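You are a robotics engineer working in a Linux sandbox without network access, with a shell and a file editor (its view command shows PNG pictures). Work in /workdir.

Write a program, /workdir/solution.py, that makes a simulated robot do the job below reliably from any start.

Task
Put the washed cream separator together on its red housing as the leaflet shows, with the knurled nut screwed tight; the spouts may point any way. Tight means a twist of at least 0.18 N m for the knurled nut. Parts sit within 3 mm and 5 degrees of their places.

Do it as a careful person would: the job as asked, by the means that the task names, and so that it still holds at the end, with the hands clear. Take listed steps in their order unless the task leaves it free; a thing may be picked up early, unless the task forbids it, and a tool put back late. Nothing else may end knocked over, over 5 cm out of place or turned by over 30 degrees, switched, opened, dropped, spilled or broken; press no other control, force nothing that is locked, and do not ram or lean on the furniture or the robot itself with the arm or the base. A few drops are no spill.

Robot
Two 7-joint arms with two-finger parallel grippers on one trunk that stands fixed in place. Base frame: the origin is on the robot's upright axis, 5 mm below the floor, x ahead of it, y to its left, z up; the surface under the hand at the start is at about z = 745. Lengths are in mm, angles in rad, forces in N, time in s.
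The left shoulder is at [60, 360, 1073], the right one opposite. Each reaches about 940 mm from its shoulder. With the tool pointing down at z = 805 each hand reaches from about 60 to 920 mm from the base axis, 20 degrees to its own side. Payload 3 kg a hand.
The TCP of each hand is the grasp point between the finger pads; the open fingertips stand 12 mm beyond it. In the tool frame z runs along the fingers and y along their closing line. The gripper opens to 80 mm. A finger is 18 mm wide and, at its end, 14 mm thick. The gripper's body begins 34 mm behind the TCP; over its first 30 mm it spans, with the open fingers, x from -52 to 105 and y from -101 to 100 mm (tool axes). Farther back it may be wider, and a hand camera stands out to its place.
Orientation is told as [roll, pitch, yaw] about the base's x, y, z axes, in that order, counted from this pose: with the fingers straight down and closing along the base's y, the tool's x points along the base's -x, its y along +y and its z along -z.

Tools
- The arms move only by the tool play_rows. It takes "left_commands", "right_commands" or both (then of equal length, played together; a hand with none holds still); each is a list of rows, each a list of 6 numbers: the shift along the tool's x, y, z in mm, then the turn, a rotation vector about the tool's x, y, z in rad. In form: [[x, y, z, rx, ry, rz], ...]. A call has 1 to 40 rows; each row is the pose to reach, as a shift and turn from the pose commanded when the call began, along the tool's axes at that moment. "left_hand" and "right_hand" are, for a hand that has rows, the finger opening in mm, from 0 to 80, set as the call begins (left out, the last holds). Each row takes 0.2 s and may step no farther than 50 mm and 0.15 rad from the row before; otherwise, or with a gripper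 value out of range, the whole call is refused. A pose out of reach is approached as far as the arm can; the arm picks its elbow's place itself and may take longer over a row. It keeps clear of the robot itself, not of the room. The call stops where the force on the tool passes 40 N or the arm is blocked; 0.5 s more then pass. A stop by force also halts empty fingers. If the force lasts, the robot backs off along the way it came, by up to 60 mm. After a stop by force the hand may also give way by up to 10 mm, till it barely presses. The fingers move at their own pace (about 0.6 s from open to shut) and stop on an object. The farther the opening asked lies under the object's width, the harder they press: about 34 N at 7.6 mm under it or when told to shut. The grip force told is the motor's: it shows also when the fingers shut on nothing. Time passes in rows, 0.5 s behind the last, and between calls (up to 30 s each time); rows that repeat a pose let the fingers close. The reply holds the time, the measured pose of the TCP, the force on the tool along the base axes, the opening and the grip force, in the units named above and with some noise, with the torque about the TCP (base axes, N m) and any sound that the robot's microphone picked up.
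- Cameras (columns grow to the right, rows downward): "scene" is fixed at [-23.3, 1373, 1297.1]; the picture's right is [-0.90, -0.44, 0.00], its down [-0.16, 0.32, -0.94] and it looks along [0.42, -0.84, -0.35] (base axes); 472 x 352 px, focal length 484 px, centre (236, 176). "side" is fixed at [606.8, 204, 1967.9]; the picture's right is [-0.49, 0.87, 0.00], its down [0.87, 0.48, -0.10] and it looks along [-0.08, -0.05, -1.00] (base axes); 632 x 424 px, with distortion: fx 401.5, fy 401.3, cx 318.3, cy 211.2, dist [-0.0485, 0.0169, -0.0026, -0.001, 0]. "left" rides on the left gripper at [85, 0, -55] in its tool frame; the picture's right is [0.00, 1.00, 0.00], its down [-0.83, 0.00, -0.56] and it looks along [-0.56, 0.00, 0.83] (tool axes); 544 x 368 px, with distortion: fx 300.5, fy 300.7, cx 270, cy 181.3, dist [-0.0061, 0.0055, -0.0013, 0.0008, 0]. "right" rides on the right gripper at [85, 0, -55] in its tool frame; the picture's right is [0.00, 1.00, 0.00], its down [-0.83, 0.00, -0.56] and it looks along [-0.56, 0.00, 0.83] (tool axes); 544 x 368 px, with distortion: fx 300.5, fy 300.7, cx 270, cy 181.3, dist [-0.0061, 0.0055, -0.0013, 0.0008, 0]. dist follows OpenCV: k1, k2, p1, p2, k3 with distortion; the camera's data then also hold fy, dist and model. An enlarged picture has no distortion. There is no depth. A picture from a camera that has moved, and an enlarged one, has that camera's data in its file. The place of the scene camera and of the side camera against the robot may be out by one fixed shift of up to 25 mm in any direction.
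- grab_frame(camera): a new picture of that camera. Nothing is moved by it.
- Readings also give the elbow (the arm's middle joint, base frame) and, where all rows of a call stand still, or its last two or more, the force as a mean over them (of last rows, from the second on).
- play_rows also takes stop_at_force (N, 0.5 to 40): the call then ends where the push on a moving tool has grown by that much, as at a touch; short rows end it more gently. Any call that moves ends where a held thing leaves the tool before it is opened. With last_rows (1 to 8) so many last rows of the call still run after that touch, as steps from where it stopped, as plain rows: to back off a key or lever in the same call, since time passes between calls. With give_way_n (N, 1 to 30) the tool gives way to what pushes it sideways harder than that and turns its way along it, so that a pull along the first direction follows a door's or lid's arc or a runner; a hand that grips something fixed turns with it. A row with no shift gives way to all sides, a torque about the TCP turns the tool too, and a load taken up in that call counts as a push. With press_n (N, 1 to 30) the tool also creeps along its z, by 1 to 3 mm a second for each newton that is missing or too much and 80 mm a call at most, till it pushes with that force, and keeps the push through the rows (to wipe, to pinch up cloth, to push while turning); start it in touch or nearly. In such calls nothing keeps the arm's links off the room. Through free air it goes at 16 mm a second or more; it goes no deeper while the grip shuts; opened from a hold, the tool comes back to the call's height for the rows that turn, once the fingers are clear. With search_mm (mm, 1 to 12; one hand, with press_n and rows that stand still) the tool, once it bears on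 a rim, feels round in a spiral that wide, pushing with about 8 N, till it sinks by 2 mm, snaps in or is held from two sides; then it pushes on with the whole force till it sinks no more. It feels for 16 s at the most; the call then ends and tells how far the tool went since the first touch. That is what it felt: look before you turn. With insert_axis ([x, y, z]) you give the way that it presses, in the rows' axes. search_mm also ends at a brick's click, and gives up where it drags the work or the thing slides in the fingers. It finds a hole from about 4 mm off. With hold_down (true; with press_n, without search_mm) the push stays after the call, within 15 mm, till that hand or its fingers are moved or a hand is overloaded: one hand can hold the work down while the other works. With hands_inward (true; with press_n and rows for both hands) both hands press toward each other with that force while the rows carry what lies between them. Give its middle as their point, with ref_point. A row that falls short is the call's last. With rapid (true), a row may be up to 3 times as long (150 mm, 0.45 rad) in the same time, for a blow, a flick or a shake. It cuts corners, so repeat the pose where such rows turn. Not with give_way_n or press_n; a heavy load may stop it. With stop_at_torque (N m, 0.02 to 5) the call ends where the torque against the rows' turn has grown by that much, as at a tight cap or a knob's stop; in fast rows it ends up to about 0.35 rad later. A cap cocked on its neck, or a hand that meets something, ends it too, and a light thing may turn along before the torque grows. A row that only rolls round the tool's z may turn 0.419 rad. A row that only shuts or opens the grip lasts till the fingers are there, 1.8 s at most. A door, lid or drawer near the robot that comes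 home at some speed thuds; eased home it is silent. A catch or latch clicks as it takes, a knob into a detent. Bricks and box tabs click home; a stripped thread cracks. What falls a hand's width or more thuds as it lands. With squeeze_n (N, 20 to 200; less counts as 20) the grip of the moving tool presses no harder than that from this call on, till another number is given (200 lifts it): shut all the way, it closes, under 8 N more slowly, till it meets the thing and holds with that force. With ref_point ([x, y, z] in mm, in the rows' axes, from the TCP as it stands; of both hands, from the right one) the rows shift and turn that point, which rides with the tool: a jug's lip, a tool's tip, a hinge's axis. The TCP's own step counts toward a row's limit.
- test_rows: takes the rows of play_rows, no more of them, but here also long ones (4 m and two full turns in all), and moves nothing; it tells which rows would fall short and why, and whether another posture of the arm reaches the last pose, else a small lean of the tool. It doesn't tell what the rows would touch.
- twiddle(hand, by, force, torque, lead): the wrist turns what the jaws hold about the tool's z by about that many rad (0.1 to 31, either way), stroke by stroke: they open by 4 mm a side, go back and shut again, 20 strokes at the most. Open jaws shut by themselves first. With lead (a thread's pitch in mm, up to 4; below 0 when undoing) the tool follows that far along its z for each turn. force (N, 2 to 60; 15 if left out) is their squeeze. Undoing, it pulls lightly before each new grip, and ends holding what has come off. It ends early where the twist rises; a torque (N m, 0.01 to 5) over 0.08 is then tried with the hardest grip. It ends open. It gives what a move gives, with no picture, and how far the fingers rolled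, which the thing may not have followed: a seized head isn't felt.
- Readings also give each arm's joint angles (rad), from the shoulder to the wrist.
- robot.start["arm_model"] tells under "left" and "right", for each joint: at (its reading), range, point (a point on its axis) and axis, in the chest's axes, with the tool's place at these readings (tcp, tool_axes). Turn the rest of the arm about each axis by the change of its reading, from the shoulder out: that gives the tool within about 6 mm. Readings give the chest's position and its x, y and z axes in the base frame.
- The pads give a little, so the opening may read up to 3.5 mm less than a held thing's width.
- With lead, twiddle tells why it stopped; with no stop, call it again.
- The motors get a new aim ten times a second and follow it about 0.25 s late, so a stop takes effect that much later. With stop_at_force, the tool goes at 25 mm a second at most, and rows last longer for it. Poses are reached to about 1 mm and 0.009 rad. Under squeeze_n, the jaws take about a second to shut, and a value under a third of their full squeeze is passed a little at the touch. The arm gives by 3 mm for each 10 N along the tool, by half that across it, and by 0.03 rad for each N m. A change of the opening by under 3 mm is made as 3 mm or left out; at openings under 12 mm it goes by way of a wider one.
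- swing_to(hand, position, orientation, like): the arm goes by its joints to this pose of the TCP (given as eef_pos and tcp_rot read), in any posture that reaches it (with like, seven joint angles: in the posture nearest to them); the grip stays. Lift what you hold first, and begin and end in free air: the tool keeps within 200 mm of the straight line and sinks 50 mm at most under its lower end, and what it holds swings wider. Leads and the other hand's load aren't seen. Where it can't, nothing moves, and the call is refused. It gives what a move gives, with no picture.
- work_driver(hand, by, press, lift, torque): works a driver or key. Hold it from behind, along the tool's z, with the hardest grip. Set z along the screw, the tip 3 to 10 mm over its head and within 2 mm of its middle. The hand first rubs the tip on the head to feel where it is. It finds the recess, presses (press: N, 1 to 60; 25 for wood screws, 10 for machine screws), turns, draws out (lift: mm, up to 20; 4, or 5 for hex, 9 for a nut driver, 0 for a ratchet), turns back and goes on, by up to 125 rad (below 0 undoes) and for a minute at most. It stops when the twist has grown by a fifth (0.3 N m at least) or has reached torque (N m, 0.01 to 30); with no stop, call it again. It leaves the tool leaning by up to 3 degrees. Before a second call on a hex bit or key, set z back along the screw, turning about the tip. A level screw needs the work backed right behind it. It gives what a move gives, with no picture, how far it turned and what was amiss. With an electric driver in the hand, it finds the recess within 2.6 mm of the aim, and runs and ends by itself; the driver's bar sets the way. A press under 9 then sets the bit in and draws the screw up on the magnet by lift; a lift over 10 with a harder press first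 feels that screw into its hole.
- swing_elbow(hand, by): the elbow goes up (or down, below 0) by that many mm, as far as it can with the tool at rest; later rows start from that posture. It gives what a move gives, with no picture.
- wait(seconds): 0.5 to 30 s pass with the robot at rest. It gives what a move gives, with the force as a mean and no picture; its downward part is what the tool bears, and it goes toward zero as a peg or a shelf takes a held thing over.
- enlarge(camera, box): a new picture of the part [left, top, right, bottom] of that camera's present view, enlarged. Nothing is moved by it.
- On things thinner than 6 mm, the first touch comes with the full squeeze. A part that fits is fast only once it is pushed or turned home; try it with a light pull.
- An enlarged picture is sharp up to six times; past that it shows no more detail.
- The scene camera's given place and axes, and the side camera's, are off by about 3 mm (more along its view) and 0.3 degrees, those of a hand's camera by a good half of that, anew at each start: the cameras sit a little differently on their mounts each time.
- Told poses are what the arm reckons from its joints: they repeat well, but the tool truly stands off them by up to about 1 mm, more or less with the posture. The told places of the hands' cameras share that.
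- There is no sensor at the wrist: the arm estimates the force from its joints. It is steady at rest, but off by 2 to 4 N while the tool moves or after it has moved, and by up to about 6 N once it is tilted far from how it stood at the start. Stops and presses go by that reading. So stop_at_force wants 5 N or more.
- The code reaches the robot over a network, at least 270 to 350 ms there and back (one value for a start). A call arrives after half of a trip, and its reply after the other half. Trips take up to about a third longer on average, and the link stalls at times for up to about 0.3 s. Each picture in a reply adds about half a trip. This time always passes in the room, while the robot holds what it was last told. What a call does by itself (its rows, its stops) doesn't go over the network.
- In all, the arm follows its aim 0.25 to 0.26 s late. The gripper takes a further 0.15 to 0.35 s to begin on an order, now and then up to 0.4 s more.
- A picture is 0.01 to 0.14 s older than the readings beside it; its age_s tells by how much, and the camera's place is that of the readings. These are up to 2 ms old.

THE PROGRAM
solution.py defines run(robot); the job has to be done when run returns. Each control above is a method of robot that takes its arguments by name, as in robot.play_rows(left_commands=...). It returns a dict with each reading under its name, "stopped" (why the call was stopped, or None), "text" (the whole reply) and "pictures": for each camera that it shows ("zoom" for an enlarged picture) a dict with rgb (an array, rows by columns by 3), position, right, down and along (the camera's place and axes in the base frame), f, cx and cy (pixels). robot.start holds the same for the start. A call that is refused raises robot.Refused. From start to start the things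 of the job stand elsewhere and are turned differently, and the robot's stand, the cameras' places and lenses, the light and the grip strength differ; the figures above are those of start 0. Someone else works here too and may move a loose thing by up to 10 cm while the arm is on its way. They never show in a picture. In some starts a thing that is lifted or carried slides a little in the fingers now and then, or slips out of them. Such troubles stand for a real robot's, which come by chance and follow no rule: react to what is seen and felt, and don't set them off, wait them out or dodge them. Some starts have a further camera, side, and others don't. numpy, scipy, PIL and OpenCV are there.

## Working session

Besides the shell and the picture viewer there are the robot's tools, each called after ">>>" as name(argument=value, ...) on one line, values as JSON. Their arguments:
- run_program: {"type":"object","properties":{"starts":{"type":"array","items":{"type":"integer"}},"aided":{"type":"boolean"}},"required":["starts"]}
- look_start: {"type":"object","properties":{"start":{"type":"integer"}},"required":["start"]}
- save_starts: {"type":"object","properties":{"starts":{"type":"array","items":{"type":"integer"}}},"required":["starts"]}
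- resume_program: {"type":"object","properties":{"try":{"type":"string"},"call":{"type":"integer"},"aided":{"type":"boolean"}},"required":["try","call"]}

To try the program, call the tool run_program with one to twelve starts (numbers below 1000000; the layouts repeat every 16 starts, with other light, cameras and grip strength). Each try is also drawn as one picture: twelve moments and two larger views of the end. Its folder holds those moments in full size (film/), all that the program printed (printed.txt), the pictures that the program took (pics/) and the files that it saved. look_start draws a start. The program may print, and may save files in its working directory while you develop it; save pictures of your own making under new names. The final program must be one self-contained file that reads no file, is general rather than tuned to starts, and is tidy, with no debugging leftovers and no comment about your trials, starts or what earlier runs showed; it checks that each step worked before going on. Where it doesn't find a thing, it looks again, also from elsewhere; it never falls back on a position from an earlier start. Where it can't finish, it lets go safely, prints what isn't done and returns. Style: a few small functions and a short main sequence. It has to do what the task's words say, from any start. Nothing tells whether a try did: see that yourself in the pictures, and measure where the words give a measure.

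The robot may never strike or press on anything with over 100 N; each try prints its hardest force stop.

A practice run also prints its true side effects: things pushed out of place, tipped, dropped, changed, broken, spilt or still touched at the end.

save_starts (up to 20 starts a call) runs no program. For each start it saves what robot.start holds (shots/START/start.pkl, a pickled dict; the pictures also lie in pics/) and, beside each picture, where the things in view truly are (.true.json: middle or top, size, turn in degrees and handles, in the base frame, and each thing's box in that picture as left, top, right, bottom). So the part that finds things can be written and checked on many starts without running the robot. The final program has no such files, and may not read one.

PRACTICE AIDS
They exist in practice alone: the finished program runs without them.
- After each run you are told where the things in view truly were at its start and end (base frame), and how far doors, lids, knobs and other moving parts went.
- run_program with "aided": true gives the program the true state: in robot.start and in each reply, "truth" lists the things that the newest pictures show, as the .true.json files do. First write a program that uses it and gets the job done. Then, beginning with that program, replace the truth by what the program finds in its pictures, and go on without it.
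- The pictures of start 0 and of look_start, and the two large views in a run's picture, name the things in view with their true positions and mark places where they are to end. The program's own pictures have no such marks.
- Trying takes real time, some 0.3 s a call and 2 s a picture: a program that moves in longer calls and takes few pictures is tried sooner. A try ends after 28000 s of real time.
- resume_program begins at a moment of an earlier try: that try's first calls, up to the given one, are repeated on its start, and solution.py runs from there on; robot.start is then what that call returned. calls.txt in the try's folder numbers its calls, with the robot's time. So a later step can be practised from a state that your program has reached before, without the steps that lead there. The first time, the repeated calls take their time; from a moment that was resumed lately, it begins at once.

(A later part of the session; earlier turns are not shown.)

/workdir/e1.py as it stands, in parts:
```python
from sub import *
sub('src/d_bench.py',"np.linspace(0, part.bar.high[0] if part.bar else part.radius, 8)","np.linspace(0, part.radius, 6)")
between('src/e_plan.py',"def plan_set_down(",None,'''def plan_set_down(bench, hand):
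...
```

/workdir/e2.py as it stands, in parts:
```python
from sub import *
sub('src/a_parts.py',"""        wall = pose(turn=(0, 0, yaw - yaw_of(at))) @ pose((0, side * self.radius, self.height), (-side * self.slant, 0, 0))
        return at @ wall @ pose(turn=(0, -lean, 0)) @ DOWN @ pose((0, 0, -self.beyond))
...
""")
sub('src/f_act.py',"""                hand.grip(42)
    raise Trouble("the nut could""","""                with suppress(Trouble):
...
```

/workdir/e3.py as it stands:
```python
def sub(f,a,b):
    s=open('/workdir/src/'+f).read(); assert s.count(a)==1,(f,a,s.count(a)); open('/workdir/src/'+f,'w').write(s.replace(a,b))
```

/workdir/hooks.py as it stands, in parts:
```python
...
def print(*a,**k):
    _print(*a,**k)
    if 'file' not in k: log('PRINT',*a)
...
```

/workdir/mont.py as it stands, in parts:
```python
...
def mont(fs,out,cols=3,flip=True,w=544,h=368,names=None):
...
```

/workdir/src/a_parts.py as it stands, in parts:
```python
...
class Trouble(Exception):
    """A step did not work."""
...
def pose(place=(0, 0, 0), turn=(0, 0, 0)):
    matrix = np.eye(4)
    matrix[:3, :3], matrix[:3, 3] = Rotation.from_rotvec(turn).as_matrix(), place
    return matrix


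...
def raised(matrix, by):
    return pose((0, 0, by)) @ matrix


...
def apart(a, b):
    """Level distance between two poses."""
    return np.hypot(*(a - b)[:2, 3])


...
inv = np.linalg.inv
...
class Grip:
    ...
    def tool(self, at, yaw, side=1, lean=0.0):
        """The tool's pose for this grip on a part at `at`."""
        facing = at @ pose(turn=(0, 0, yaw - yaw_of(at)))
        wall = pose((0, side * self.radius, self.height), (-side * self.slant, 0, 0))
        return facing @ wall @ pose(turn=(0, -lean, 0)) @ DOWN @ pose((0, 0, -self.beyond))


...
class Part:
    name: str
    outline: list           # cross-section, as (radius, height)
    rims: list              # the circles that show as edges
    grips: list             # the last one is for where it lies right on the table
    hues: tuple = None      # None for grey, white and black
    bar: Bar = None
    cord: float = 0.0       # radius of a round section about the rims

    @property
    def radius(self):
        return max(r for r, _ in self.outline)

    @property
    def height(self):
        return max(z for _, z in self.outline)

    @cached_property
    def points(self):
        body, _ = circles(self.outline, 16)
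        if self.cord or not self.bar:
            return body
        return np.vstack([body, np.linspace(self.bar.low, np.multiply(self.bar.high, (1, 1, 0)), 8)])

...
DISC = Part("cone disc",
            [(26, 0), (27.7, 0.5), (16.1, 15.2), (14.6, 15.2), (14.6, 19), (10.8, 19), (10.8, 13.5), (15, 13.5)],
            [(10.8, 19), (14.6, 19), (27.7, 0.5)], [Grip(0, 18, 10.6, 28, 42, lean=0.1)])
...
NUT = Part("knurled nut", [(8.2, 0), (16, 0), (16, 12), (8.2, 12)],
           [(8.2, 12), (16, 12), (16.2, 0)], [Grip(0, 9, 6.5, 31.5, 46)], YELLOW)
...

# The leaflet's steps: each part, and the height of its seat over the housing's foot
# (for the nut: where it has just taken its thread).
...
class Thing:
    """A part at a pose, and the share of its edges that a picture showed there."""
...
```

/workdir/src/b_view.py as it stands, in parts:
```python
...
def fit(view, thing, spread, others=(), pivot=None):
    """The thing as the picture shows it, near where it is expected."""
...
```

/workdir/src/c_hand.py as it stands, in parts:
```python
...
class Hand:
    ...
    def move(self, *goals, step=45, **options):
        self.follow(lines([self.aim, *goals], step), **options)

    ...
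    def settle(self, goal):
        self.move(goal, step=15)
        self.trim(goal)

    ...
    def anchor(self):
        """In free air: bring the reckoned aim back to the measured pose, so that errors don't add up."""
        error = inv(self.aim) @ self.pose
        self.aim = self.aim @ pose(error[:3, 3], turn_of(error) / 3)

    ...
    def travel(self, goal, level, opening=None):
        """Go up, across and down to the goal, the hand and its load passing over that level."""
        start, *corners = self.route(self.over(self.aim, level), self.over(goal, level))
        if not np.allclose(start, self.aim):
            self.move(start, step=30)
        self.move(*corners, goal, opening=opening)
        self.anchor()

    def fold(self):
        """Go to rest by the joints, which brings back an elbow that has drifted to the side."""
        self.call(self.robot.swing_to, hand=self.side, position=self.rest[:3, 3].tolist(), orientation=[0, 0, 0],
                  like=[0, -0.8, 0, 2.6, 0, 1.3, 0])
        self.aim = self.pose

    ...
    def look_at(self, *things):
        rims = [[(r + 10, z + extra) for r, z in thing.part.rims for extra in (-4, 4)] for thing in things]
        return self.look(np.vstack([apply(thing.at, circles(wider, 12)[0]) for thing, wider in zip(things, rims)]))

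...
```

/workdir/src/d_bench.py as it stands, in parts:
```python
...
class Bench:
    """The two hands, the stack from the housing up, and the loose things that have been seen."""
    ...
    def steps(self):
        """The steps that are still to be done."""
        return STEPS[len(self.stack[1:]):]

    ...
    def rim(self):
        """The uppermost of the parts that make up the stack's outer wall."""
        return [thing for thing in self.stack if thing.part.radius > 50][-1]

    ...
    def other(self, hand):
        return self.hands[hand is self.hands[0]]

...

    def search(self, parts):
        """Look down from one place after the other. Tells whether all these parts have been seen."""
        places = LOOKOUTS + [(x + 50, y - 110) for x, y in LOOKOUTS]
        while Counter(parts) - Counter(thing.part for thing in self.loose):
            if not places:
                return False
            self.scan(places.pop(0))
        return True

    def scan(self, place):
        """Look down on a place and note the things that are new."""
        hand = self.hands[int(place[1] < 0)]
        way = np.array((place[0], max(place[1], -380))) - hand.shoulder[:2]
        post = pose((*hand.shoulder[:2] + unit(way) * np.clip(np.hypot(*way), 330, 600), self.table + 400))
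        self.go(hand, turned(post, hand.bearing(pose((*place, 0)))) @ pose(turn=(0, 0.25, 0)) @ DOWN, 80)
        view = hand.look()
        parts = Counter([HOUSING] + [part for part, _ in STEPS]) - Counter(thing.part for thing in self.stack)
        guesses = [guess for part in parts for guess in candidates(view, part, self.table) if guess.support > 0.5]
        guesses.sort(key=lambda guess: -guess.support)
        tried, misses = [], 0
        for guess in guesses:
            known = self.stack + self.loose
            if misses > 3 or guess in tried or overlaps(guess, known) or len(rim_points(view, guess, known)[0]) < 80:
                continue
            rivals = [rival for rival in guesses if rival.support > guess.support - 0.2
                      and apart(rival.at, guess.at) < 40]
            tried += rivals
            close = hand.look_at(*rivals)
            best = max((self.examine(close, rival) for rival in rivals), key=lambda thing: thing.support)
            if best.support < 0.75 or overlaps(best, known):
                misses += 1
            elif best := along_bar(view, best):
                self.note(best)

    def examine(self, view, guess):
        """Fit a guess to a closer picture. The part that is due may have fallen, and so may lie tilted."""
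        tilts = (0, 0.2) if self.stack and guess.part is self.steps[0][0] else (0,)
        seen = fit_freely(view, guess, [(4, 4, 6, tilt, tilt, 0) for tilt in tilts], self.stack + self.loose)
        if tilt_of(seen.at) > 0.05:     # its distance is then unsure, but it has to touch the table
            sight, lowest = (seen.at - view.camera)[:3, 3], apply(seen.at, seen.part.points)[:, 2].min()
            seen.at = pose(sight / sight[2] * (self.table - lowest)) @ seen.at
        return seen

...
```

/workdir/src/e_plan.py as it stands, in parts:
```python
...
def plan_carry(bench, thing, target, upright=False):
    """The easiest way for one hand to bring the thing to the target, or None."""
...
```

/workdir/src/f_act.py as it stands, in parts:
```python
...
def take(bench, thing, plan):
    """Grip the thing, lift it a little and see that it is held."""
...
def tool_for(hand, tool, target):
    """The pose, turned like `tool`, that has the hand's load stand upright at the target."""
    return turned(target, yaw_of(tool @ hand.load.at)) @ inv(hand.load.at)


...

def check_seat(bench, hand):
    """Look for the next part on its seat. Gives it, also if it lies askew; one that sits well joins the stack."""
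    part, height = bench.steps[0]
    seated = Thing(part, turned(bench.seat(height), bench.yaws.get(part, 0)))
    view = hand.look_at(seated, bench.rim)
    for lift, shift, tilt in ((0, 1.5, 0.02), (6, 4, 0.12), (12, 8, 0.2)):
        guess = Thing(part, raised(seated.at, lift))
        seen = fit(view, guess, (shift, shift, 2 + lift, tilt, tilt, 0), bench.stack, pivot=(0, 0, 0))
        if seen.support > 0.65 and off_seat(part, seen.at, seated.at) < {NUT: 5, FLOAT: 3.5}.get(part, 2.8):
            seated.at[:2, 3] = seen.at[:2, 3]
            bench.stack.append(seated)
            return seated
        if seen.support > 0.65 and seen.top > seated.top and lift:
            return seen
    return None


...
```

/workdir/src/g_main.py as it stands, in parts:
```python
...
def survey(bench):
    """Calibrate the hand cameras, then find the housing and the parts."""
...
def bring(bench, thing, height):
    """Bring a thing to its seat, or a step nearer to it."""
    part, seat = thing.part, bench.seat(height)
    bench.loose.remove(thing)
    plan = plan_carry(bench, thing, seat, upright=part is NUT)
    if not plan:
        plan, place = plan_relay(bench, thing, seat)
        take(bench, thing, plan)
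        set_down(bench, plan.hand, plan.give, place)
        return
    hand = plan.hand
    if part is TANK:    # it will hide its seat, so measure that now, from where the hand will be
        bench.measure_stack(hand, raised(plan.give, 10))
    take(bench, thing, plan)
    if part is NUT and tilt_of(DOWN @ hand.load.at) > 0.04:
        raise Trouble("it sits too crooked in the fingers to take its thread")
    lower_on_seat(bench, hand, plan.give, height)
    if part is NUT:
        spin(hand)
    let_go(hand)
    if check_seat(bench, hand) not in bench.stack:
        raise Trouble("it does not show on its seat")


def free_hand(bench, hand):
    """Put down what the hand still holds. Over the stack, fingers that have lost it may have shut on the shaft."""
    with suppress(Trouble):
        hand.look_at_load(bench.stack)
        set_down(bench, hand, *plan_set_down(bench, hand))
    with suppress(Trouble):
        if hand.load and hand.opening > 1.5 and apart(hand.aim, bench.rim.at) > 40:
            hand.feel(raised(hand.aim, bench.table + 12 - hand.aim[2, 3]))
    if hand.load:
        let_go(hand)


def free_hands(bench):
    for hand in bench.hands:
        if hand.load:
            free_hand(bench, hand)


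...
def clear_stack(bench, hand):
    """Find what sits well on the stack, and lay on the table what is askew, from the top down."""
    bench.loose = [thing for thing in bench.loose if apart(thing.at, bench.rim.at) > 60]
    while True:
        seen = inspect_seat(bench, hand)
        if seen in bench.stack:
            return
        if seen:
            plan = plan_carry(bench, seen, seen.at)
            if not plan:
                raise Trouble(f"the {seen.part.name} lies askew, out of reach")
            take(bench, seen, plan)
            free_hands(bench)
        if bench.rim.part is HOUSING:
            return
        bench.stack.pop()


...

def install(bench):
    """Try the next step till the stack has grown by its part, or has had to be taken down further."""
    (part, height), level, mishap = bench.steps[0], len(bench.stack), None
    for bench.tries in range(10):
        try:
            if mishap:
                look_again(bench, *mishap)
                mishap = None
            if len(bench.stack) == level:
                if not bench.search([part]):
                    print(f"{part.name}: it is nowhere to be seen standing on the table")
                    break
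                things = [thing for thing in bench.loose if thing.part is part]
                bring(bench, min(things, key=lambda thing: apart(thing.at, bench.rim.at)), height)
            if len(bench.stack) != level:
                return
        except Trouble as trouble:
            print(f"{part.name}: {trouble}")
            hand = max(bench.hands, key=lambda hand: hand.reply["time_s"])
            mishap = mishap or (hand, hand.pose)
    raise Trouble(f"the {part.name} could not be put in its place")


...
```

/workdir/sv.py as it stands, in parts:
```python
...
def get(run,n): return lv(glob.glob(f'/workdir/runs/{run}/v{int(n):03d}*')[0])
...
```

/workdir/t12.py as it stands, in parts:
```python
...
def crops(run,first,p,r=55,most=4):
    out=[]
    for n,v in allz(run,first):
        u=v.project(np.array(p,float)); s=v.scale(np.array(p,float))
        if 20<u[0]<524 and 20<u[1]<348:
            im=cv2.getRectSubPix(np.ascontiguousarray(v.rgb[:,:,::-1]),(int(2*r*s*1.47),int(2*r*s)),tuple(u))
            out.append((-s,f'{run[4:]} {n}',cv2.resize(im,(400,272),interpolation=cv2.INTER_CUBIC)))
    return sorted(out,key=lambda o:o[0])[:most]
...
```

>>> run_program(starts=[0,2,5,7,9,10,12,14])

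```text
start 0: the program ran to its end; ended at 679 s after 362 calls; force stops 0; side effects: none; picture: runs/042_start0/film.png
truly, at the start (base frame, mm): bowl base middle [355.0, 213.0, 788.0], turned -92.0 degrees; rubber ring middle [713.0, 275.0, 759.0], turned -90.0 degrees; cone disc middle [417.0, 93.0, 754.0], turned 5.0 degrees; cone disc middle [545.0, -368.0, 754.0], turned 120.0 degrees; cone disc middle [365.0, -117.0, 754.0], turned -76.0 degrees; cone disc middle [359.0, -216.0, 754.0], turned -20.0 degrees; necked disc middle [374.0, -8.0, 761.0], turned 154.0 degrees; bowl hood middle [348.0, 665.0, 776.0], turned 97.0 degrees; skim milk spout middle [646.0, -44.0, 763.0], turned -87.0 degrees; cream spout middle [540.0, -139.0, 767.0], turned 94.0 degrees; float chamber middle [441.0, 362.0, 766.0], turned -64.0 degrees; float middle [455.0, 516.0, 759.0], turned 28.0 degrees; milk tank middle [715.0, 556.0, 804.0], turned 108.0 degrees; knurled nut middle [544.0, 51.0, 751.0], turned -90.0 degrees; leaflet middle [856.0, -161.0, 877.0], turned -96.0 degrees; ring rest middle [713.0, 275.0, 751.0], turned 0.0 degrees
truly, at the end (base frame, mm): bowl base middle [552.0, 190.0, 881.0], turned -59.0 degrees; rubber ring middle [552.0, 190.0, 846.0], turned -52.0 degrees; cone disc middle [552.0, 189.0, 856.0], turned -7.0 degrees; cone disc middle [552.0, 189.0, 874.0], turned 170.0 degrees; cone disc middle [552.0, 190.0, 862.0], turned -63.0 degrees; cone disc middle [552.0, 189.0, 868.0], turned 3.0 degrees; necked disc middle [552.0, 190.0, 887.0], turned 154.0 degrees; bowl hood middle [425.0, 367.0, 794.0], turned 74.0 degrees; skim milk spout middle [646.0, -44.0, 763.0], turned -87.0 degrees; cream spout middle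 [540.0, -139.0, 767.0], turned 94.0 degrees; float chamber middle [440.0, 362.0, 766.0], turned -64.0 degrees; float middle [455.0, 516.0, 759.0], turned 28.0 degrees; milk tank middle [715.0, 556.0, 804.0], turned 108.0 degrees; knurled nut middle [544.0, 51.0, 751.0], turned -90.0 degrees
DROP bowl base row 5/14 at [413. 205.] h 124 r 140
bowl base: dropped
DROP rubber ring row 8/16 at [651. 242.] h 210 r 112
rubber ring: dropped
DROP necked disc row 6/19 at [450.  78.] h 66 r 151
necked disc: dropped
DROP bowl hood row 14/25 at [486. 343.] h 116 r 166
bowl hood: dropped
bowl hood: it is nowhere to be seen standing on the table
Stopped: the bowl hood could not be put in its place. Not put on: bowl hood, knurled nut, skim milk spout, cream spout, float chamber, float, milk tank

start 2: the program ran to its end; ended at 1575 s after 892 calls; force stops 0; side effects: sep nut was dropped, not set down; sep cream spout was dropped, not set down; sep tank was dropped, not set down; sep chamber was dropped, not set down; picture: runs/042_start2/film.png
truly, at the start (base frame, mm): bowl base middle [503.0, 69.0, 785.0], turned -79.0 degrees; rubber ring middle [869.0, 189.0, 756.0], turned -71.0 degrees; cone disc middle [541.0, -50.0, 752.0], turned 166.0 degrees; cone disc middle [588.0, -463.0, 752.0], turned -43.0 degrees; cone disc middle [502.0, -234.0, 752.0], turned 172.0 degrees; cone disc middle [555.0, -322.0, 752.0], turned -77.0 degrees; necked disc middle [620.0, -160.0, 759.0], turned -143.0 degrees; bowl hood middle [476.0, 429.0, 774.0], turned -35.0 degrees; skim milk spout middle [795.0, -111.0, 761.0], turned -63.0 degrees; cream spout middle [735.0, -373.0, 765.0], turned -102.0 degrees; float chamber middle [596.0, 266.0, 764.0], turned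 -111.0 degrees; float middle [433.0, 189.0, 757.0], turned -23.0 degrees; milk tank middle [809.0, 481.0, 801.0], turned -82.0 degrees; knurled nut middle [656.0, -33.0, 748.0], turned 35.0 degrees; ring rest middle [869.0, 189.0, 748.0], turned 19.0 degrees
truly, at the end (base frame, mm): bowl base middle [676.0, 95.0, 878.0], turned 104.0 degrees; rubber ring middle [676.0, 95.0, 843.0], turned 62.0 degrees; cone disc middle [676.0, 95.0, 854.0], turned 11.0 degrees; cone disc middle [676.0, 95.0, 872.0], turned -170.0 degrees; cone disc middle [676.0, 95.0, 860.0], turned 21.0 degrees; cone disc middle [676.0, 95.0, 866.0], turned 143.0 degrees; necked disc middle [676.0, 95.0, 885.0], turned 64.0 degrees; bowl hood middle [676.0, 95.0, 877.0], turned 121.0 degrees; skim milk spout middle [719.0, 106.0, 869.0], turned 15.0 degrees; cream spout middle [900.0, 381.0, 765.0], turned 58.0 degrees; float chamber middle [558.0, 476.0, 764.0], turned -102.0 degrees; float middle [1087.0, 562.0, 757.0], turned -20.0 degrees; milk tank middle [862.0, 1300.0, 851.0], turned 155.0 degrees; knurled nut middle [676.0, 95.0, 914.0], turned -126.0 degrees
DROP bowl base row 11/14 at [666.  94.] h 138 r 11
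bowl base: dropped
DROP knurled nut row 5/16 at [659. -25.] h 184 r 122
knurled nut: dropped
DROP skim milk spout row 4/17 at [764. -51.] h 125 r 171
skim milk spout: dropped
DROP cream spout row 16/24 at [701. -53.] h 199 r 150
cream spout: dropped
DROP float chamber row 12/18 at [649. 154.] h 203 r 65
float chamber: dropped
DROP float row 16/21 at [625. 115.] h 242 r 54
float: dropped
DROP milk tank row 19/27 at [724. 232.] h 242 r 144
milk tank: dropped
cream spout: it is nowhere to be seen standing on the table
Stopped: the cream spout could not be put in its place. Not put on: cream spout, float chamber, float, milk tank

start 5: the program ran to its end; ended at 268 s after 140 calls; force stops 0; side effects: none; picture: runs/042_start5/film.png
truly, at the start (base frame, mm): bowl base middle [400.0, -1.0, 783.0], turned 157.0 degrees; rubber ring middle [691.0, 128.0, 754.0], turned -52.0 degrees; cone disc middle [533.0, 152.0, 749.0], turned -26.0 degrees; cone disc middle [365.0, -204.0, 749.0], turned 107.0 degrees; cone disc middle [492.0, -322.0, 749.0], turned -138.0 degrees; cone disc middle [386.0, -341.0, 749.0], turned -132.0 degrees; necked disc middle [518.0, -210.0, 756.0], turned -57.0 degrees; bowl hood middle [371.0, 474.0, 771.0], turned 180.0 degrees; skim milk spout middle [641.0, -246.0, 758.0], turned -91.0 degrees; cream spout middle [643.0, -461.0, 762.0], turned 19.0 degrees; float chamber middle [417.0, 129.0, 761.0], turned -83.0 degrees; float middle [360.0, 267.0, 754.0], turned 13.0 degrees; milk tank middle [551.0, 398.0, 799.0], turned -173.0 degrees; knurled nut middle [447.0, -555.0, 746.0], turned -109.0 degrees; ring rest middle [691.0, 128.0, 746.0], turned 38.0 degrees
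truly, at the end (base frame, mm): bowl base middle [498.0, 69.0, 763.0], turned 124.0 degrees; rubber ring middle [691.0, 128.0, 754.0], turned -52.0 degrees; cone disc middle [533.0, 152.0, 749.0], turned -26.0 degrees; cone disc middle [365.0, -204.0, 749.0], turned 107.0 degrees; cone disc middle [492.0, -322.0, 749.0], turned -138.0 degrees; cone disc middle [386.0, -341.0, 749.0], turned -132.0 degrees; necked disc middle [518.0, -210.0, 756.0], turned -57.0 degrees; bowl hood middle [371.0, 474.0, 771.0], turned 180.0 degrees; skim milk spout middle [641.0, -246.0, 758.0], turned -91.0 degrees; cream spout middle [643.0, -461.0, 762.0], turned 19.0 degrees; float chamber middle [415.0, 136.0, 761.0], turned -83.0 degrees; float middle [360.0, 267.0, 754.0], turned 13.0 degrees; milk tank middle [551.0, 398.0, 799.0], turned -173.0 degrees; knurled nut middle [447.0, -555.0, 746.0], turned -109.0 degrees
DROP bowl base row 5/12 at [461.  -8.] h 138 r 111
bowl base: dropped
bowl base: it is nowhere to be seen standing on the table
Stopped: the bowl base could not be put in its place. Not put on: bowl base, rubber ring, cone disc, cone disc, cone disc, cone disc, necked disc, bowl hood, knurled nut, skim milk spout, cream spout, float chamber, float, milk tank

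start 7: the program ran to its end; ended at 696 s after 389 calls; force stops 0; side effects: none; picture: runs/042_start7/film.png
truly, at the start (base frame, mm): bowl base middle [531.0, -69.0, 780.0], turned -127.0 degrees; rubber ring middle [855.0, 23.0, 751.0], turned -124.0 degrees; cone disc middle [543.0, -175.0, 746.0], turned -82.0 degrees; cone disc middle [629.0, -246.0, 746.0], turned -61.0 degrees; cone disc middle [678.0, -351.0, 746.0], turned 164.0 degrees; cone disc middle [478.0, -429.0, 746.0], turned -9.0 degrees; necked disc middle [508.0, 37.0, 753.0], turned 177.0 degrees; bowl hood middle [546.0, 364.0, 768.0], turned -78.0 degrees; skim milk spout middle [830.0, -253.0, 755.0], turned -93.0 degrees; cream spout middle [727.0, -527.0, 759.0], turned -67.0 degrees; float chamber middle [649.0, 136.0, 758.0], turned -88.0 degrees; float middle [527.0, 263.0, 751.0], turned 89.0 degrees; milk tank middle [820.0, 368.0, 796.0], turned 42.0 degrees; knurled nut middle [720.0, -237.0, 743.0], turned -26.0 degrees
truly, at the end (base frame, mm): bowl base middle [710.0, -58.0, 873.0], turned -130.0 degrees; rubber ring middle [709.0, -58.0, 838.0], turned -148.0 degrees; cone disc middle [709.0, -58.0, 854.0], turned -79.0 degrees; cone disc middle [709.0, -58.0, 848.0], turned -48.0 degrees; cone disc middle [709.0, -58.0, 860.0], turned -129.0 degrees; cone disc middle [709.0, -58.0, 866.0], turned -17.0 degrees; necked disc middle [710.0, -57.0, 879.0], turned -171.0 degrees; bowl hood middle [577.0, 303.0, 768.0], turned 134.0 degrees; skim milk spout middle [830.0, -253.0, 755.0], turned -93.0 degrees; cream spout middle [727.0, -527.0, 759.0], turned -67.0 degrees; float chamber middle [649.0, 136.0, 758.0], turned -89.0 degrees;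 float middle [527.0, 263.0, 751.0], turned 89.0 degrees; milk tank middle [820.0, 368.0, 796.0], turned 42.0 degrees; knurled nut middle [720.0, -237.0, 743.0], turned -26.0 degrees
bowl base: stopped in row 7 (right hand): the held thing left the tool; the commanded pose is now the measured one
DROP cone disc row 16/24 at [ 643. -164.] h 183 r 127
cone disc: dropped
cone disc: the cone disc is out of reach
cone disc: stopped in row 9 (right hand): the held thing left the tool; the commanded pose is now the measured one
DROP necked disc row 6/18 at [580.   3.] h 89 r 143
necked disc: dropped
DROP bowl hood row 8/23 at [628. 154.] h 65 r 225
bowl hood: dropped
bowl hood: it is nowhere to be seen standing on the table
Stopped: the bowl hood could not be put in its place. Not put on: bowl hood, knurled nut, skim milk spout, cream spout, float chamber, float, milk tank

start 9: the program ran to its end; ended at 506 s after 282 calls; force stops 0; side effects: none; picture: runs/042_start9/film.png
truly, at the start (base frame, mm): bowl base middle [540.0, 42.0, 790.0], turned 59.0 degrees; rubber ring middle [822.0, 66.0, 761.0], turned -80.0 degrees; cone disc middle [559.0, -182.0, 757.0], turned 167.0 degrees; cone disc middle [586.0, -90.0, 757.0], turned -20.0 degrees; cone disc middle [459.0, -241.0, 757.0], turned -38.0 degrees; cone disc middle [466.0, -492.0, 757.0], turned 57.0 degrees; necked disc middle [793.0, -91.0, 764.0], turned -58.0 degrees; bowl hood middle [615.0, 463.0, 778.0], turned -161.0 degrees; skim milk spout middle [742.0, -252.0, 766.0], turned -97.0 degrees; cream spout middle [625.0, -346.0, 770.0], turned 83.0 degrees; float chamber middle [584.0, 177.0, 769.0], turned -93.0 degrees; float middle [557.0, 305.0, 762.0], turned 80.0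 degrees; milk tank middle [821.0, 413.0, 806.0], turned 6.0 degrees; knurled nut middle [529.0, -324.0, 753.0], turned 19.0 degrees; ring rest middle [822.0, 66.0, 753.0], turned 10.0 degrees
truly, at the end (base frame, mm): bowl base middle [691.0, -5.0, 883.0], turned 103.0 degrees; rubber ring middle [690.0, -5.0, 848.0], turned -120.0 degrees; cone disc middle [691.0, -5.0, 865.0], turned 176.0 degrees; cone disc middle [690.0, -5.0, 859.0], turned -32.0 degrees; cone disc middle [691.0, -4.0, 871.0], turned -26.0 degrees; cone disc middle [691.0, -5.0, 877.0], turned 104.0 degrees; necked disc middle [821.0, -159.0, 767.0], turned 92.0 degrees; bowl hood middle [615.0, 463.0, 778.0], turned -161.0 degrees; skim milk spout middle [742.0, -252.0, 766.0], turned -97.0 degrees; cream spout middle [625.0, -346.0, 770.0], turned 83.0 degrees; float chamber middle [584.0, 177.0, 769.0], turned -93.0 degrees; float middle [557.0, 305.0, 762.0], turned 80.0 degrees; milk tank middle [821.0, 413.0, 806.0], turned 6.0 degrees; knurled nut middle [529.0, -324.0, 753.0], turned 19.0 degrees
DROP bowl base row 8/13 at [637.  12.] h 138 r 56
bowl base: dropped
DROP rubber ring row 15/16 at [690.  -5.] h 199 r 0
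rubber ring: dropped
DROP necked disc row 6/17 at [778. -78.] h 199 r 114
necked disc: dropped
necked disc: it is nowhere to be seen standing on the table
Stopped: the necked disc could not be put in its place. Not put on: necked disc, bowl hood, knurled nut, skim milk spout, cream spout, float chamber, float, milk tank

start 10: the program ran to its end; ended at 654 s after 344 calls; force stops 0; side effects: none; picture: runs/042_start10/film.png
truly, at the start (base frame, mm): bowl base middle [534.0, -18.0, 791.0], turned 111.0 degrees; rubber ring middle [824.0, 100.0, 762.0], turned -63.0 degrees; cone disc middle [697.0, 110.0, 758.0], turned -58.0 degrees; cone disc middle [551.0, -159.0, 758.0], turned 119.0 degrees; cone disc middle [531.0, -349.0, 758.0], turned -66.0 degrees; cone disc middle [553.0, -528.0, 758.0], turned 109.0 degrees; necked disc middle [641.0, -272.0, 765.0], turned 140.0 degrees; bowl hood middle [652.0, 439.0, 780.0], turned -103.0 degrees; skim milk spout middle [789.0, -266.0, 767.0], turned -81.0 degrees; cream spout middle [757.0, -546.0, 771.0], turned -112.0 degrees; float chamber middle [563.0, 110.0, 770.0], turned -91.0 degrees; float middle [621.0, 253.0, 763.0], turned -163.0 degrees; milk tank middle [894.0, 345.0, 807.0], turned -168.0 degrees; knurled nut middle [641.0, -156.0, 754.0], turned -164.0 degrees
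truly, at the end (base frame, mm): bowl base middle [715.0, -59.0, 884.0], turned 117.0 degrees; rubber ring middle [715.0, -59.0, 849.0], turned 89.0 degrees; cone disc middle [756.0, 350.0, 758.0], turned 162.0 degrees; cone disc middle [715.0, -59.0, 860.0], turned 135.0 degrees; cone disc middle [715.0, -59.0, 866.0], turned -70.0 degrees; cone disc middle [715.0, -59.0, 872.0], turned 153.0 degrees; necked disc middle [641.0, -272.0, 765.0], turned 140.0 degrees; bowl hood middle [652.0, 439.0, 780.0], turned -103.0 degrees; skim milk spout middle [789.0, -266.0, 767.0], turned -81.0 degrees; cream spout middle [757.0, -546.0, 771.0], turned -112.0 degrees; float chamber middle [563.0, 110.0, 770.0], turned -91.0 degrees; float middle [621.0, 253.0, 763.0], turned -163.0 degrees; milk tank middle [894.0, 346.0, 807.0], turned -168.0 degrees; knurled nut middle [641.0, -156.0, 754.0], turned -164.0 degrees
DROP bowl base row 3/14 at [559. -24.] h 95 r 159
bowl base: dropped
DROP rubber ring row 13/17 at [732. -33.] h 211 r 31
rubber ring: dropped
rubber ring: the fingers met something on the way to the rubber ring
cone disc: the cone disc is no longer where it was
DROP cone disc row 11/18 at [743.  32.] h 199 r 95
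cone disc: dropped
cone disc: it is nowhere to be seen standing on the table
Stopped: the cone disc could not be put in its place. Not put on: cone disc, necked disc, bowl hood, knurled nut, skim milk spout, cream spout, float chamber, float, milk tank

start 12: the program ran to its end; ended at 1915 s after 1071 calls; force stops 0; side effects: none; picture: runs/042_start12/film.png
truly, at the start (base frame, mm): bowl base middle [604.0, -1.0, 783.0], turned -164.0 degrees; rubber ring middle [819.0, 109.0, 754.0], turned -107.0 degrees; cone disc middle [556.0, -173.0, 750.0], turned 96.0 degrees; cone disc middle [593.0, -286.0, 750.0], turned 95.0 degrees; cone disc middle [586.0, -478.0, 750.0], turned -61.0 degrees; cone disc middle [609.0, -362.0, 750.0], turned -84.0 degrees; necked disc middle [703.0, -223.0, 757.0], turned 7.0 degrees; bowl hood middle [518.0, 404.0, 772.0], turned 81.0 degrees; skim milk spout middle [876.0, -137.0, 759.0], turned 100.0 degrees; cream spout middle [761.0, -410.0, 763.0], turned 103.0 degrees; float chamber middle [559.0, 128.0, 762.0], turned 6.0 degrees; float middle [550.0, 301.0, 755.0], turned 151.0 degrees; milk tank middle [773.0, 365.0, 799.0], turned -77.0 degrees; knurled nut middle [885.0, -324.0, 746.0], turned 85.0 degrees; ring rest middle [819.0, 109.0, 746.0], turned -17.0 degrees
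truly, at the end (base frame, mm): bowl base middle [747.0, -14.0, 876.0], turned 105.0 degrees; rubber ring middle [748.0, -14.0, 841.0], turned 154.0 degrees; cone disc middle [747.0, -13.0, 852.0], turned -16.0 degrees; cone disc middle [747.0, -14.0, 858.0], turned -4.0 degrees; cone disc middle [747.0, -14.0, 870.0], turned -138.0 degrees; cone disc middle [747.0, -14.0, 864.0], turned -174.0 degrees; necked disc middle [747.0, -14.0, 883.0], turned -108.0 degrees; bowl hood middle [748.0, -14.0, 875.0], turned -70.0 degrees; skim milk spout middle [781.0, -41.0, 867.0], turned -37.0 degrees; cream spout middle [707.0, 3.0, 901.0], turned 157.0 degrees; float chamber middle [746.0, -14.0, 938.0], turned -38.0 degrees; float middle [748.0, -12.0, 941.0], turned 114.0 degrees; milk tank middle [804.0, 153.0, 805.0], turned -120.0 degrees; knurled nut middle [747.0, -14.0, 912.0], turned -49.0 degrees
bowl base: the bowl base is no longer where it was
DROP rubber ring row 6/16 at [813. 103.] h 212 r 134
rubber ring: dropped
DROP necked disc row 4/18 at [ 713. -171.] h 73 r 161
necked disc: dropped
DROP knurled nut row 12/15 at [ 571. -177.] h 22 r 240
knurled nut: dropped
DROP skim milk spout row 1/18 at [ 878. -174.] h 49 r 207
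skim milk spout: dropped
DROP cream spout row 18/25 at [ 758. -151.] h 199 r 137
cream spout: dropped
DROP float chamber row 5/19 at [607.  91.] h 65 r 176
float chamber: dropped
DROP milk tank row 18/24 at [751.  74.] h 242 r 88
milk tank: dropped
skim milk spout: the right hand fell short
skim milk spout: the skim milk spout does not go down on its seat
float: it is nowhere to be seen standing on the table
Stopped: the float could not be put in its place. Not put on: float, milk tank

start 14: the program ran to its end; ended at 673 s after 379 calls; force stops 0; side effects: sep nut on the floor; picture: runs/042_start14/film.png
truly, at the start (base frame, mm): bowl base middle [380.0, -204.0, 788.0], turned 90.0 degrees; rubber ring middle [721.0, -52.0, 759.0], turned -72.0 degrees; cone disc middle [493.0, -334.0, 755.0], turned -26.0 degrees; cone disc middle [478.0, -712.0, 755.0], turned 66.0 degrees; cone disc middle [388.0, -528.0, 755.0], turned 94.0 degrees; cone disc middle [437.0, -615.0, 755.0], turned 138.0 degrees; necked disc middle [632.0, -111.0, 762.0], turned 5.0 degrees; bowl hood middle [344.0, 172.0, 777.0], turned -40.0 degrees; skim milk spout middle [642.0, -389.0, 764.0], turned -83.0 degrees; cream spout middle [550.0, -507.0, 768.0], turned 97.0 degrees; float chamber middle [360.0, -38.0, 767.0], turned -81.0 degrees; float middle [292.0, 353.0, 760.0], turned 73.0 degrees; milk tank middle [610.0, 220.0, 804.0], turned -16.0 degrees; knurled nut middle [720.0, -196.0, 751.0], turned 178.0 degrees; ring rest middle [721.0, -52.0, 751.0], turned 18.0 degrees
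truly, at the end (base frame, mm): bowl base middle [535.0, -161.0, 881.0], turned 87.0 degrees; rubber ring middle [535.0, -161.0, 846.0], turned -114.0 degrees; cone disc middle [535.0, -162.0, 857.0], turned -33.0 degrees; cone disc middle [535.0, -161.0, 863.0], turned 144.0 degrees; necked disc middle [535.0, -161.0, 888.0], turned 83.0 degrees; bowl hood middle [535.0, -161.0, 880.0], turned -99.0 degrees; skim milk spout middle [642.0, -389.0, 764.0], turned -83.0 degrees; cream spout middle [550.0, -507.0, 768.0], turned 97.0 degrees; float chamber middle [360.0, -38.0, 767.0], turned -81.0 degrees; float middle [292.0, 353.0, 760.0], turned 73.0 degrees; milk tank middle [610.0, 220.0, 804.0], turned -16.0 degrees; knurled nut middle [1119.0, -747.0, 22.0], turned -45.0 degrees
DROP rubber ring row 4/18 at [674. -79.] h 85 r 161
rubber ring: dropped
DROP necked disc row 3/15 at [ 632. -111.] h 155 r 109
necked disc: dropped
DROP bowl hood row 20/23 at [ 528. -149.] h 202 r 13
bowl hood: dropped
DROP knurled nut row 15/17 at [ 535. -160.] h 199 r 0
knurled nut: dropped
knurled nut: it is nowhere to be seen standing on the table
Stopped: the knurled nut could not be put in its place. Not put on: knurled nut, skim milk spout, cream spout, float chamber, float, milk tank
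```

```bash
cd /workdir && python - <<'E'
from e3 import sub
sub('a_parts.py','''    cord: float = 0.0       # radius of a round section about the rims
''','''    cord: float = 0.0       # radius of a round section about the rims

    def upturned(self, rims, grip):
        outline = [(r, self.height - z) for r, z in self.outline]
        return Part(f"upturned {self.name}", outline, rims, [grip], self.hues)
''')
sub('a_parts.py','''# The leaflet's steps''','''# What may land upside down when it slips from the fingers, and the part that it is.
UPTURNED = {DISC.upturned([(27.7, 18.5), (10.8, 5.5), (15, 5.5)], Grip(0, 18.5, 5, 55, 68)): DISC,
            NUT.upturned([(9.4, 12), (16, 12), (16.2, 0)], Grip(0, 9, 9, 31.5, 42)): NUT}

# The leaflet's steps''')
sub('a_parts.py','''    @property
    def top(self):''','''    @property
    def kind(self):
        """The part that it is, whichever way up it lies."""
        return UPTURNED.get(self.part, self.part)

    @property
    def top(self):''')
sub('d_bench.py','Counter(parts) - Counter(thing.part for','Counter(parts) - Counter(thing.kind for')
sub('d_bench.py','''        guesses = [guess for part in parts''','''        parts.update(upturned for upturned, part in UPTURNED.items() if self.has_lost(part))
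        guesses = [guess for part in parts''')
sub('d_bench.py','''    def search(self, parts):''','''    def has_lost(self, part):
        """Whether the next step takes such a part, and one of them is unaccounted for."""
        missing = Counter(due for due, _ in self.steps) - Counter(thing.kind for thing in self.loose)
        return bool(self.stack) and part in missing and part is self.steps[0][0]

    def search(self, parts):''')
sub('d_bench.py','''The part that is due may have fallen, and so may lie tilted."""
        tilts = (0, 0.2) if self.stack and guess.part is self.steps[0][0] else (0,)''','''A lost part may have fallen, and so may lie tilted."""
        tilts = (0, 0.2) if self.has_lost(guess.kind) else (0,)''')
sub('f_act.py','''def check_seat(bench, hand):''','''def point_across(bench, hand, tool, opening=None):
    """Lay the hand level, to point at the other one. The pose is told as if the place where they meet were below it."""
    meeting = pose((450, 0, bench.table + 330), (-hand.sign * np.pi / 2, 0, 0))
    away = meeting @ raised(tool, 120)
    hand.travel(pose((away - tool)[:3, 3]) @ tool, bench.clear, opening)
    hand.move(away, meeting @ tool, step=30)
    hand.anchor()
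    return meeting


def hand_over(bench, giver, part):
    """The other hand takes the load head on, and so has it the other way up: as this part."""
    taker, grip = bench.other(giver), part.grips[0]
    at, hold = pose((0, 0, -part.height)), grip.tool(pose(), taker.sign * np.pi / 4)
    try:
        point_across(bench, giver, tool_for(giver, hold, pose()))
        thing = Thing(part, point_across(bench, taker, raised(at @ hold, 40), grip.opening) @ at)
        seen = fit(taker.look_at(thing), thing, (4, 4, 3, 0.02, 0.02, 0))
        if seen.support < 0.6:
            raise Trouble(f"the {part.name} does not show in the other hand")
        taker.settle(seen.at @ raised(hold, 15))
        taker.settle(seen.at @ hold)
        taker.grip(0)
        if abs(taker.opening - grip.width) > 2.5:
            raise Trouble(f"the other hand has not got the {part.name}")
        giver.load, taker.load = None, Thing(part, inv(taker.pose) @ seen.at)
    finally:
        for hand in sorted(bench.hands, key=lambda hand: bool(hand.load)):
            hand.grip(0 if hand.load else 70)
            hand.move(pose((0, 80 * hand.sign, 0)) @ hand.aim, step=20)
            hand.fold()


def check_seat(bench, hand):''')
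sub('g_main.py','''def free_hand(bench, hand):''','''def pick_up(bench, thing):
    """Take the thing in whatever way is easiest. Gives the hand that has it."""
    plan = plan_carry(bench, thing, thing.at)
    if not plan:
        raise Trouble(f"the {thing.part.name} is out of reach")
    take(bench, thing, plan)
    return plan.hand


def free_hand(bench, hand):''')
sub('g_main.py','''            plan = plan_carry(bench, seen, seen.at)
            if not plan:
                raise Trouble(f"the {seen.part.name} lies askew, out of reach")
            take(bench, seen, plan)
''','''            pick_up(bench, seen)
''')
sub('g_main.py','''    bench.loose.remove(thing)
''','')
sub('g_main.py','''                things = [thing for thing in bench.loose if thing.part is part]
                bring(bench, min(things, key=lambda thing: apart(thing.at, bench.rim.at)), height)
''','''                fetch(bench, part, height)
''')
sub('g_main.py','''def install(bench):''','''def fetch(bench, part, height):
    """Bring the nearest such part on, or first set it the right way up."""
    things = [thing for thing in bench.loose if thing.kind is part]
    thing = min(things, key=lambda thing: apart(thing.at, bench.rim.at))
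    bench.loose.remove(thing)
    if thing.part is part:
        bring(bench, thing, height)
    else:
        hand_over(bench, pick_up(bench, thing), part)
        free_hands(bench)


def install(bench):''')
E
cat > r2.py <<'E'


def run(robot):
    bench=Bench(robot)
    survey(bench)
    for up,part in UPTURNED.items():
        t=min([t for t in bench.loose if t.part is part],key=lambda t:apart(t.at,bench.rim.at)); bench.loose.remove(t)
        try:
            hand_over(bench,pick_up(bench,t),up)
            free_hands(bench)
            t=bench.loose.pop(0); print('flipped',t.part.name,t.at[:3,3])
            bench.has_lost=lambda p:p is part
            bench.scan((t.at[0,3]-100,t.at[1,3]))
            t=bench.loose.pop(); print('seen',t.part.name,t.at[:3,3],t.support)
            hand_over(bench,pick_up(bench,t),part)
            free_hands(bench)
        except Trouble as e:
            print('FAILED',e); free_hands(bench)
E
sed -i 's/^BY=.*/BY={p.name:p for p in list(globals().copy().values())+list(UPTURNED) if isinstance(p,Part)}/' sv.py; sh mk.sh hooks.py r2.py; python - <<'E'
from t12 import *
from sv import overlay
U=list(UPTURNED)[0]; ims=[];names=[]
for run,first,p in(('033_start59',130,(660,-40,750)),('042_start10',250,(756,350,758))):
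    c=crops(run,first,p,40,3); ims+=[x[2] for x in c]; names+=[x[1] for x in c]
mont(ims,'pics/m1.png',3,names=names,w=400,h=272)
E
```

```text
(no output)
```

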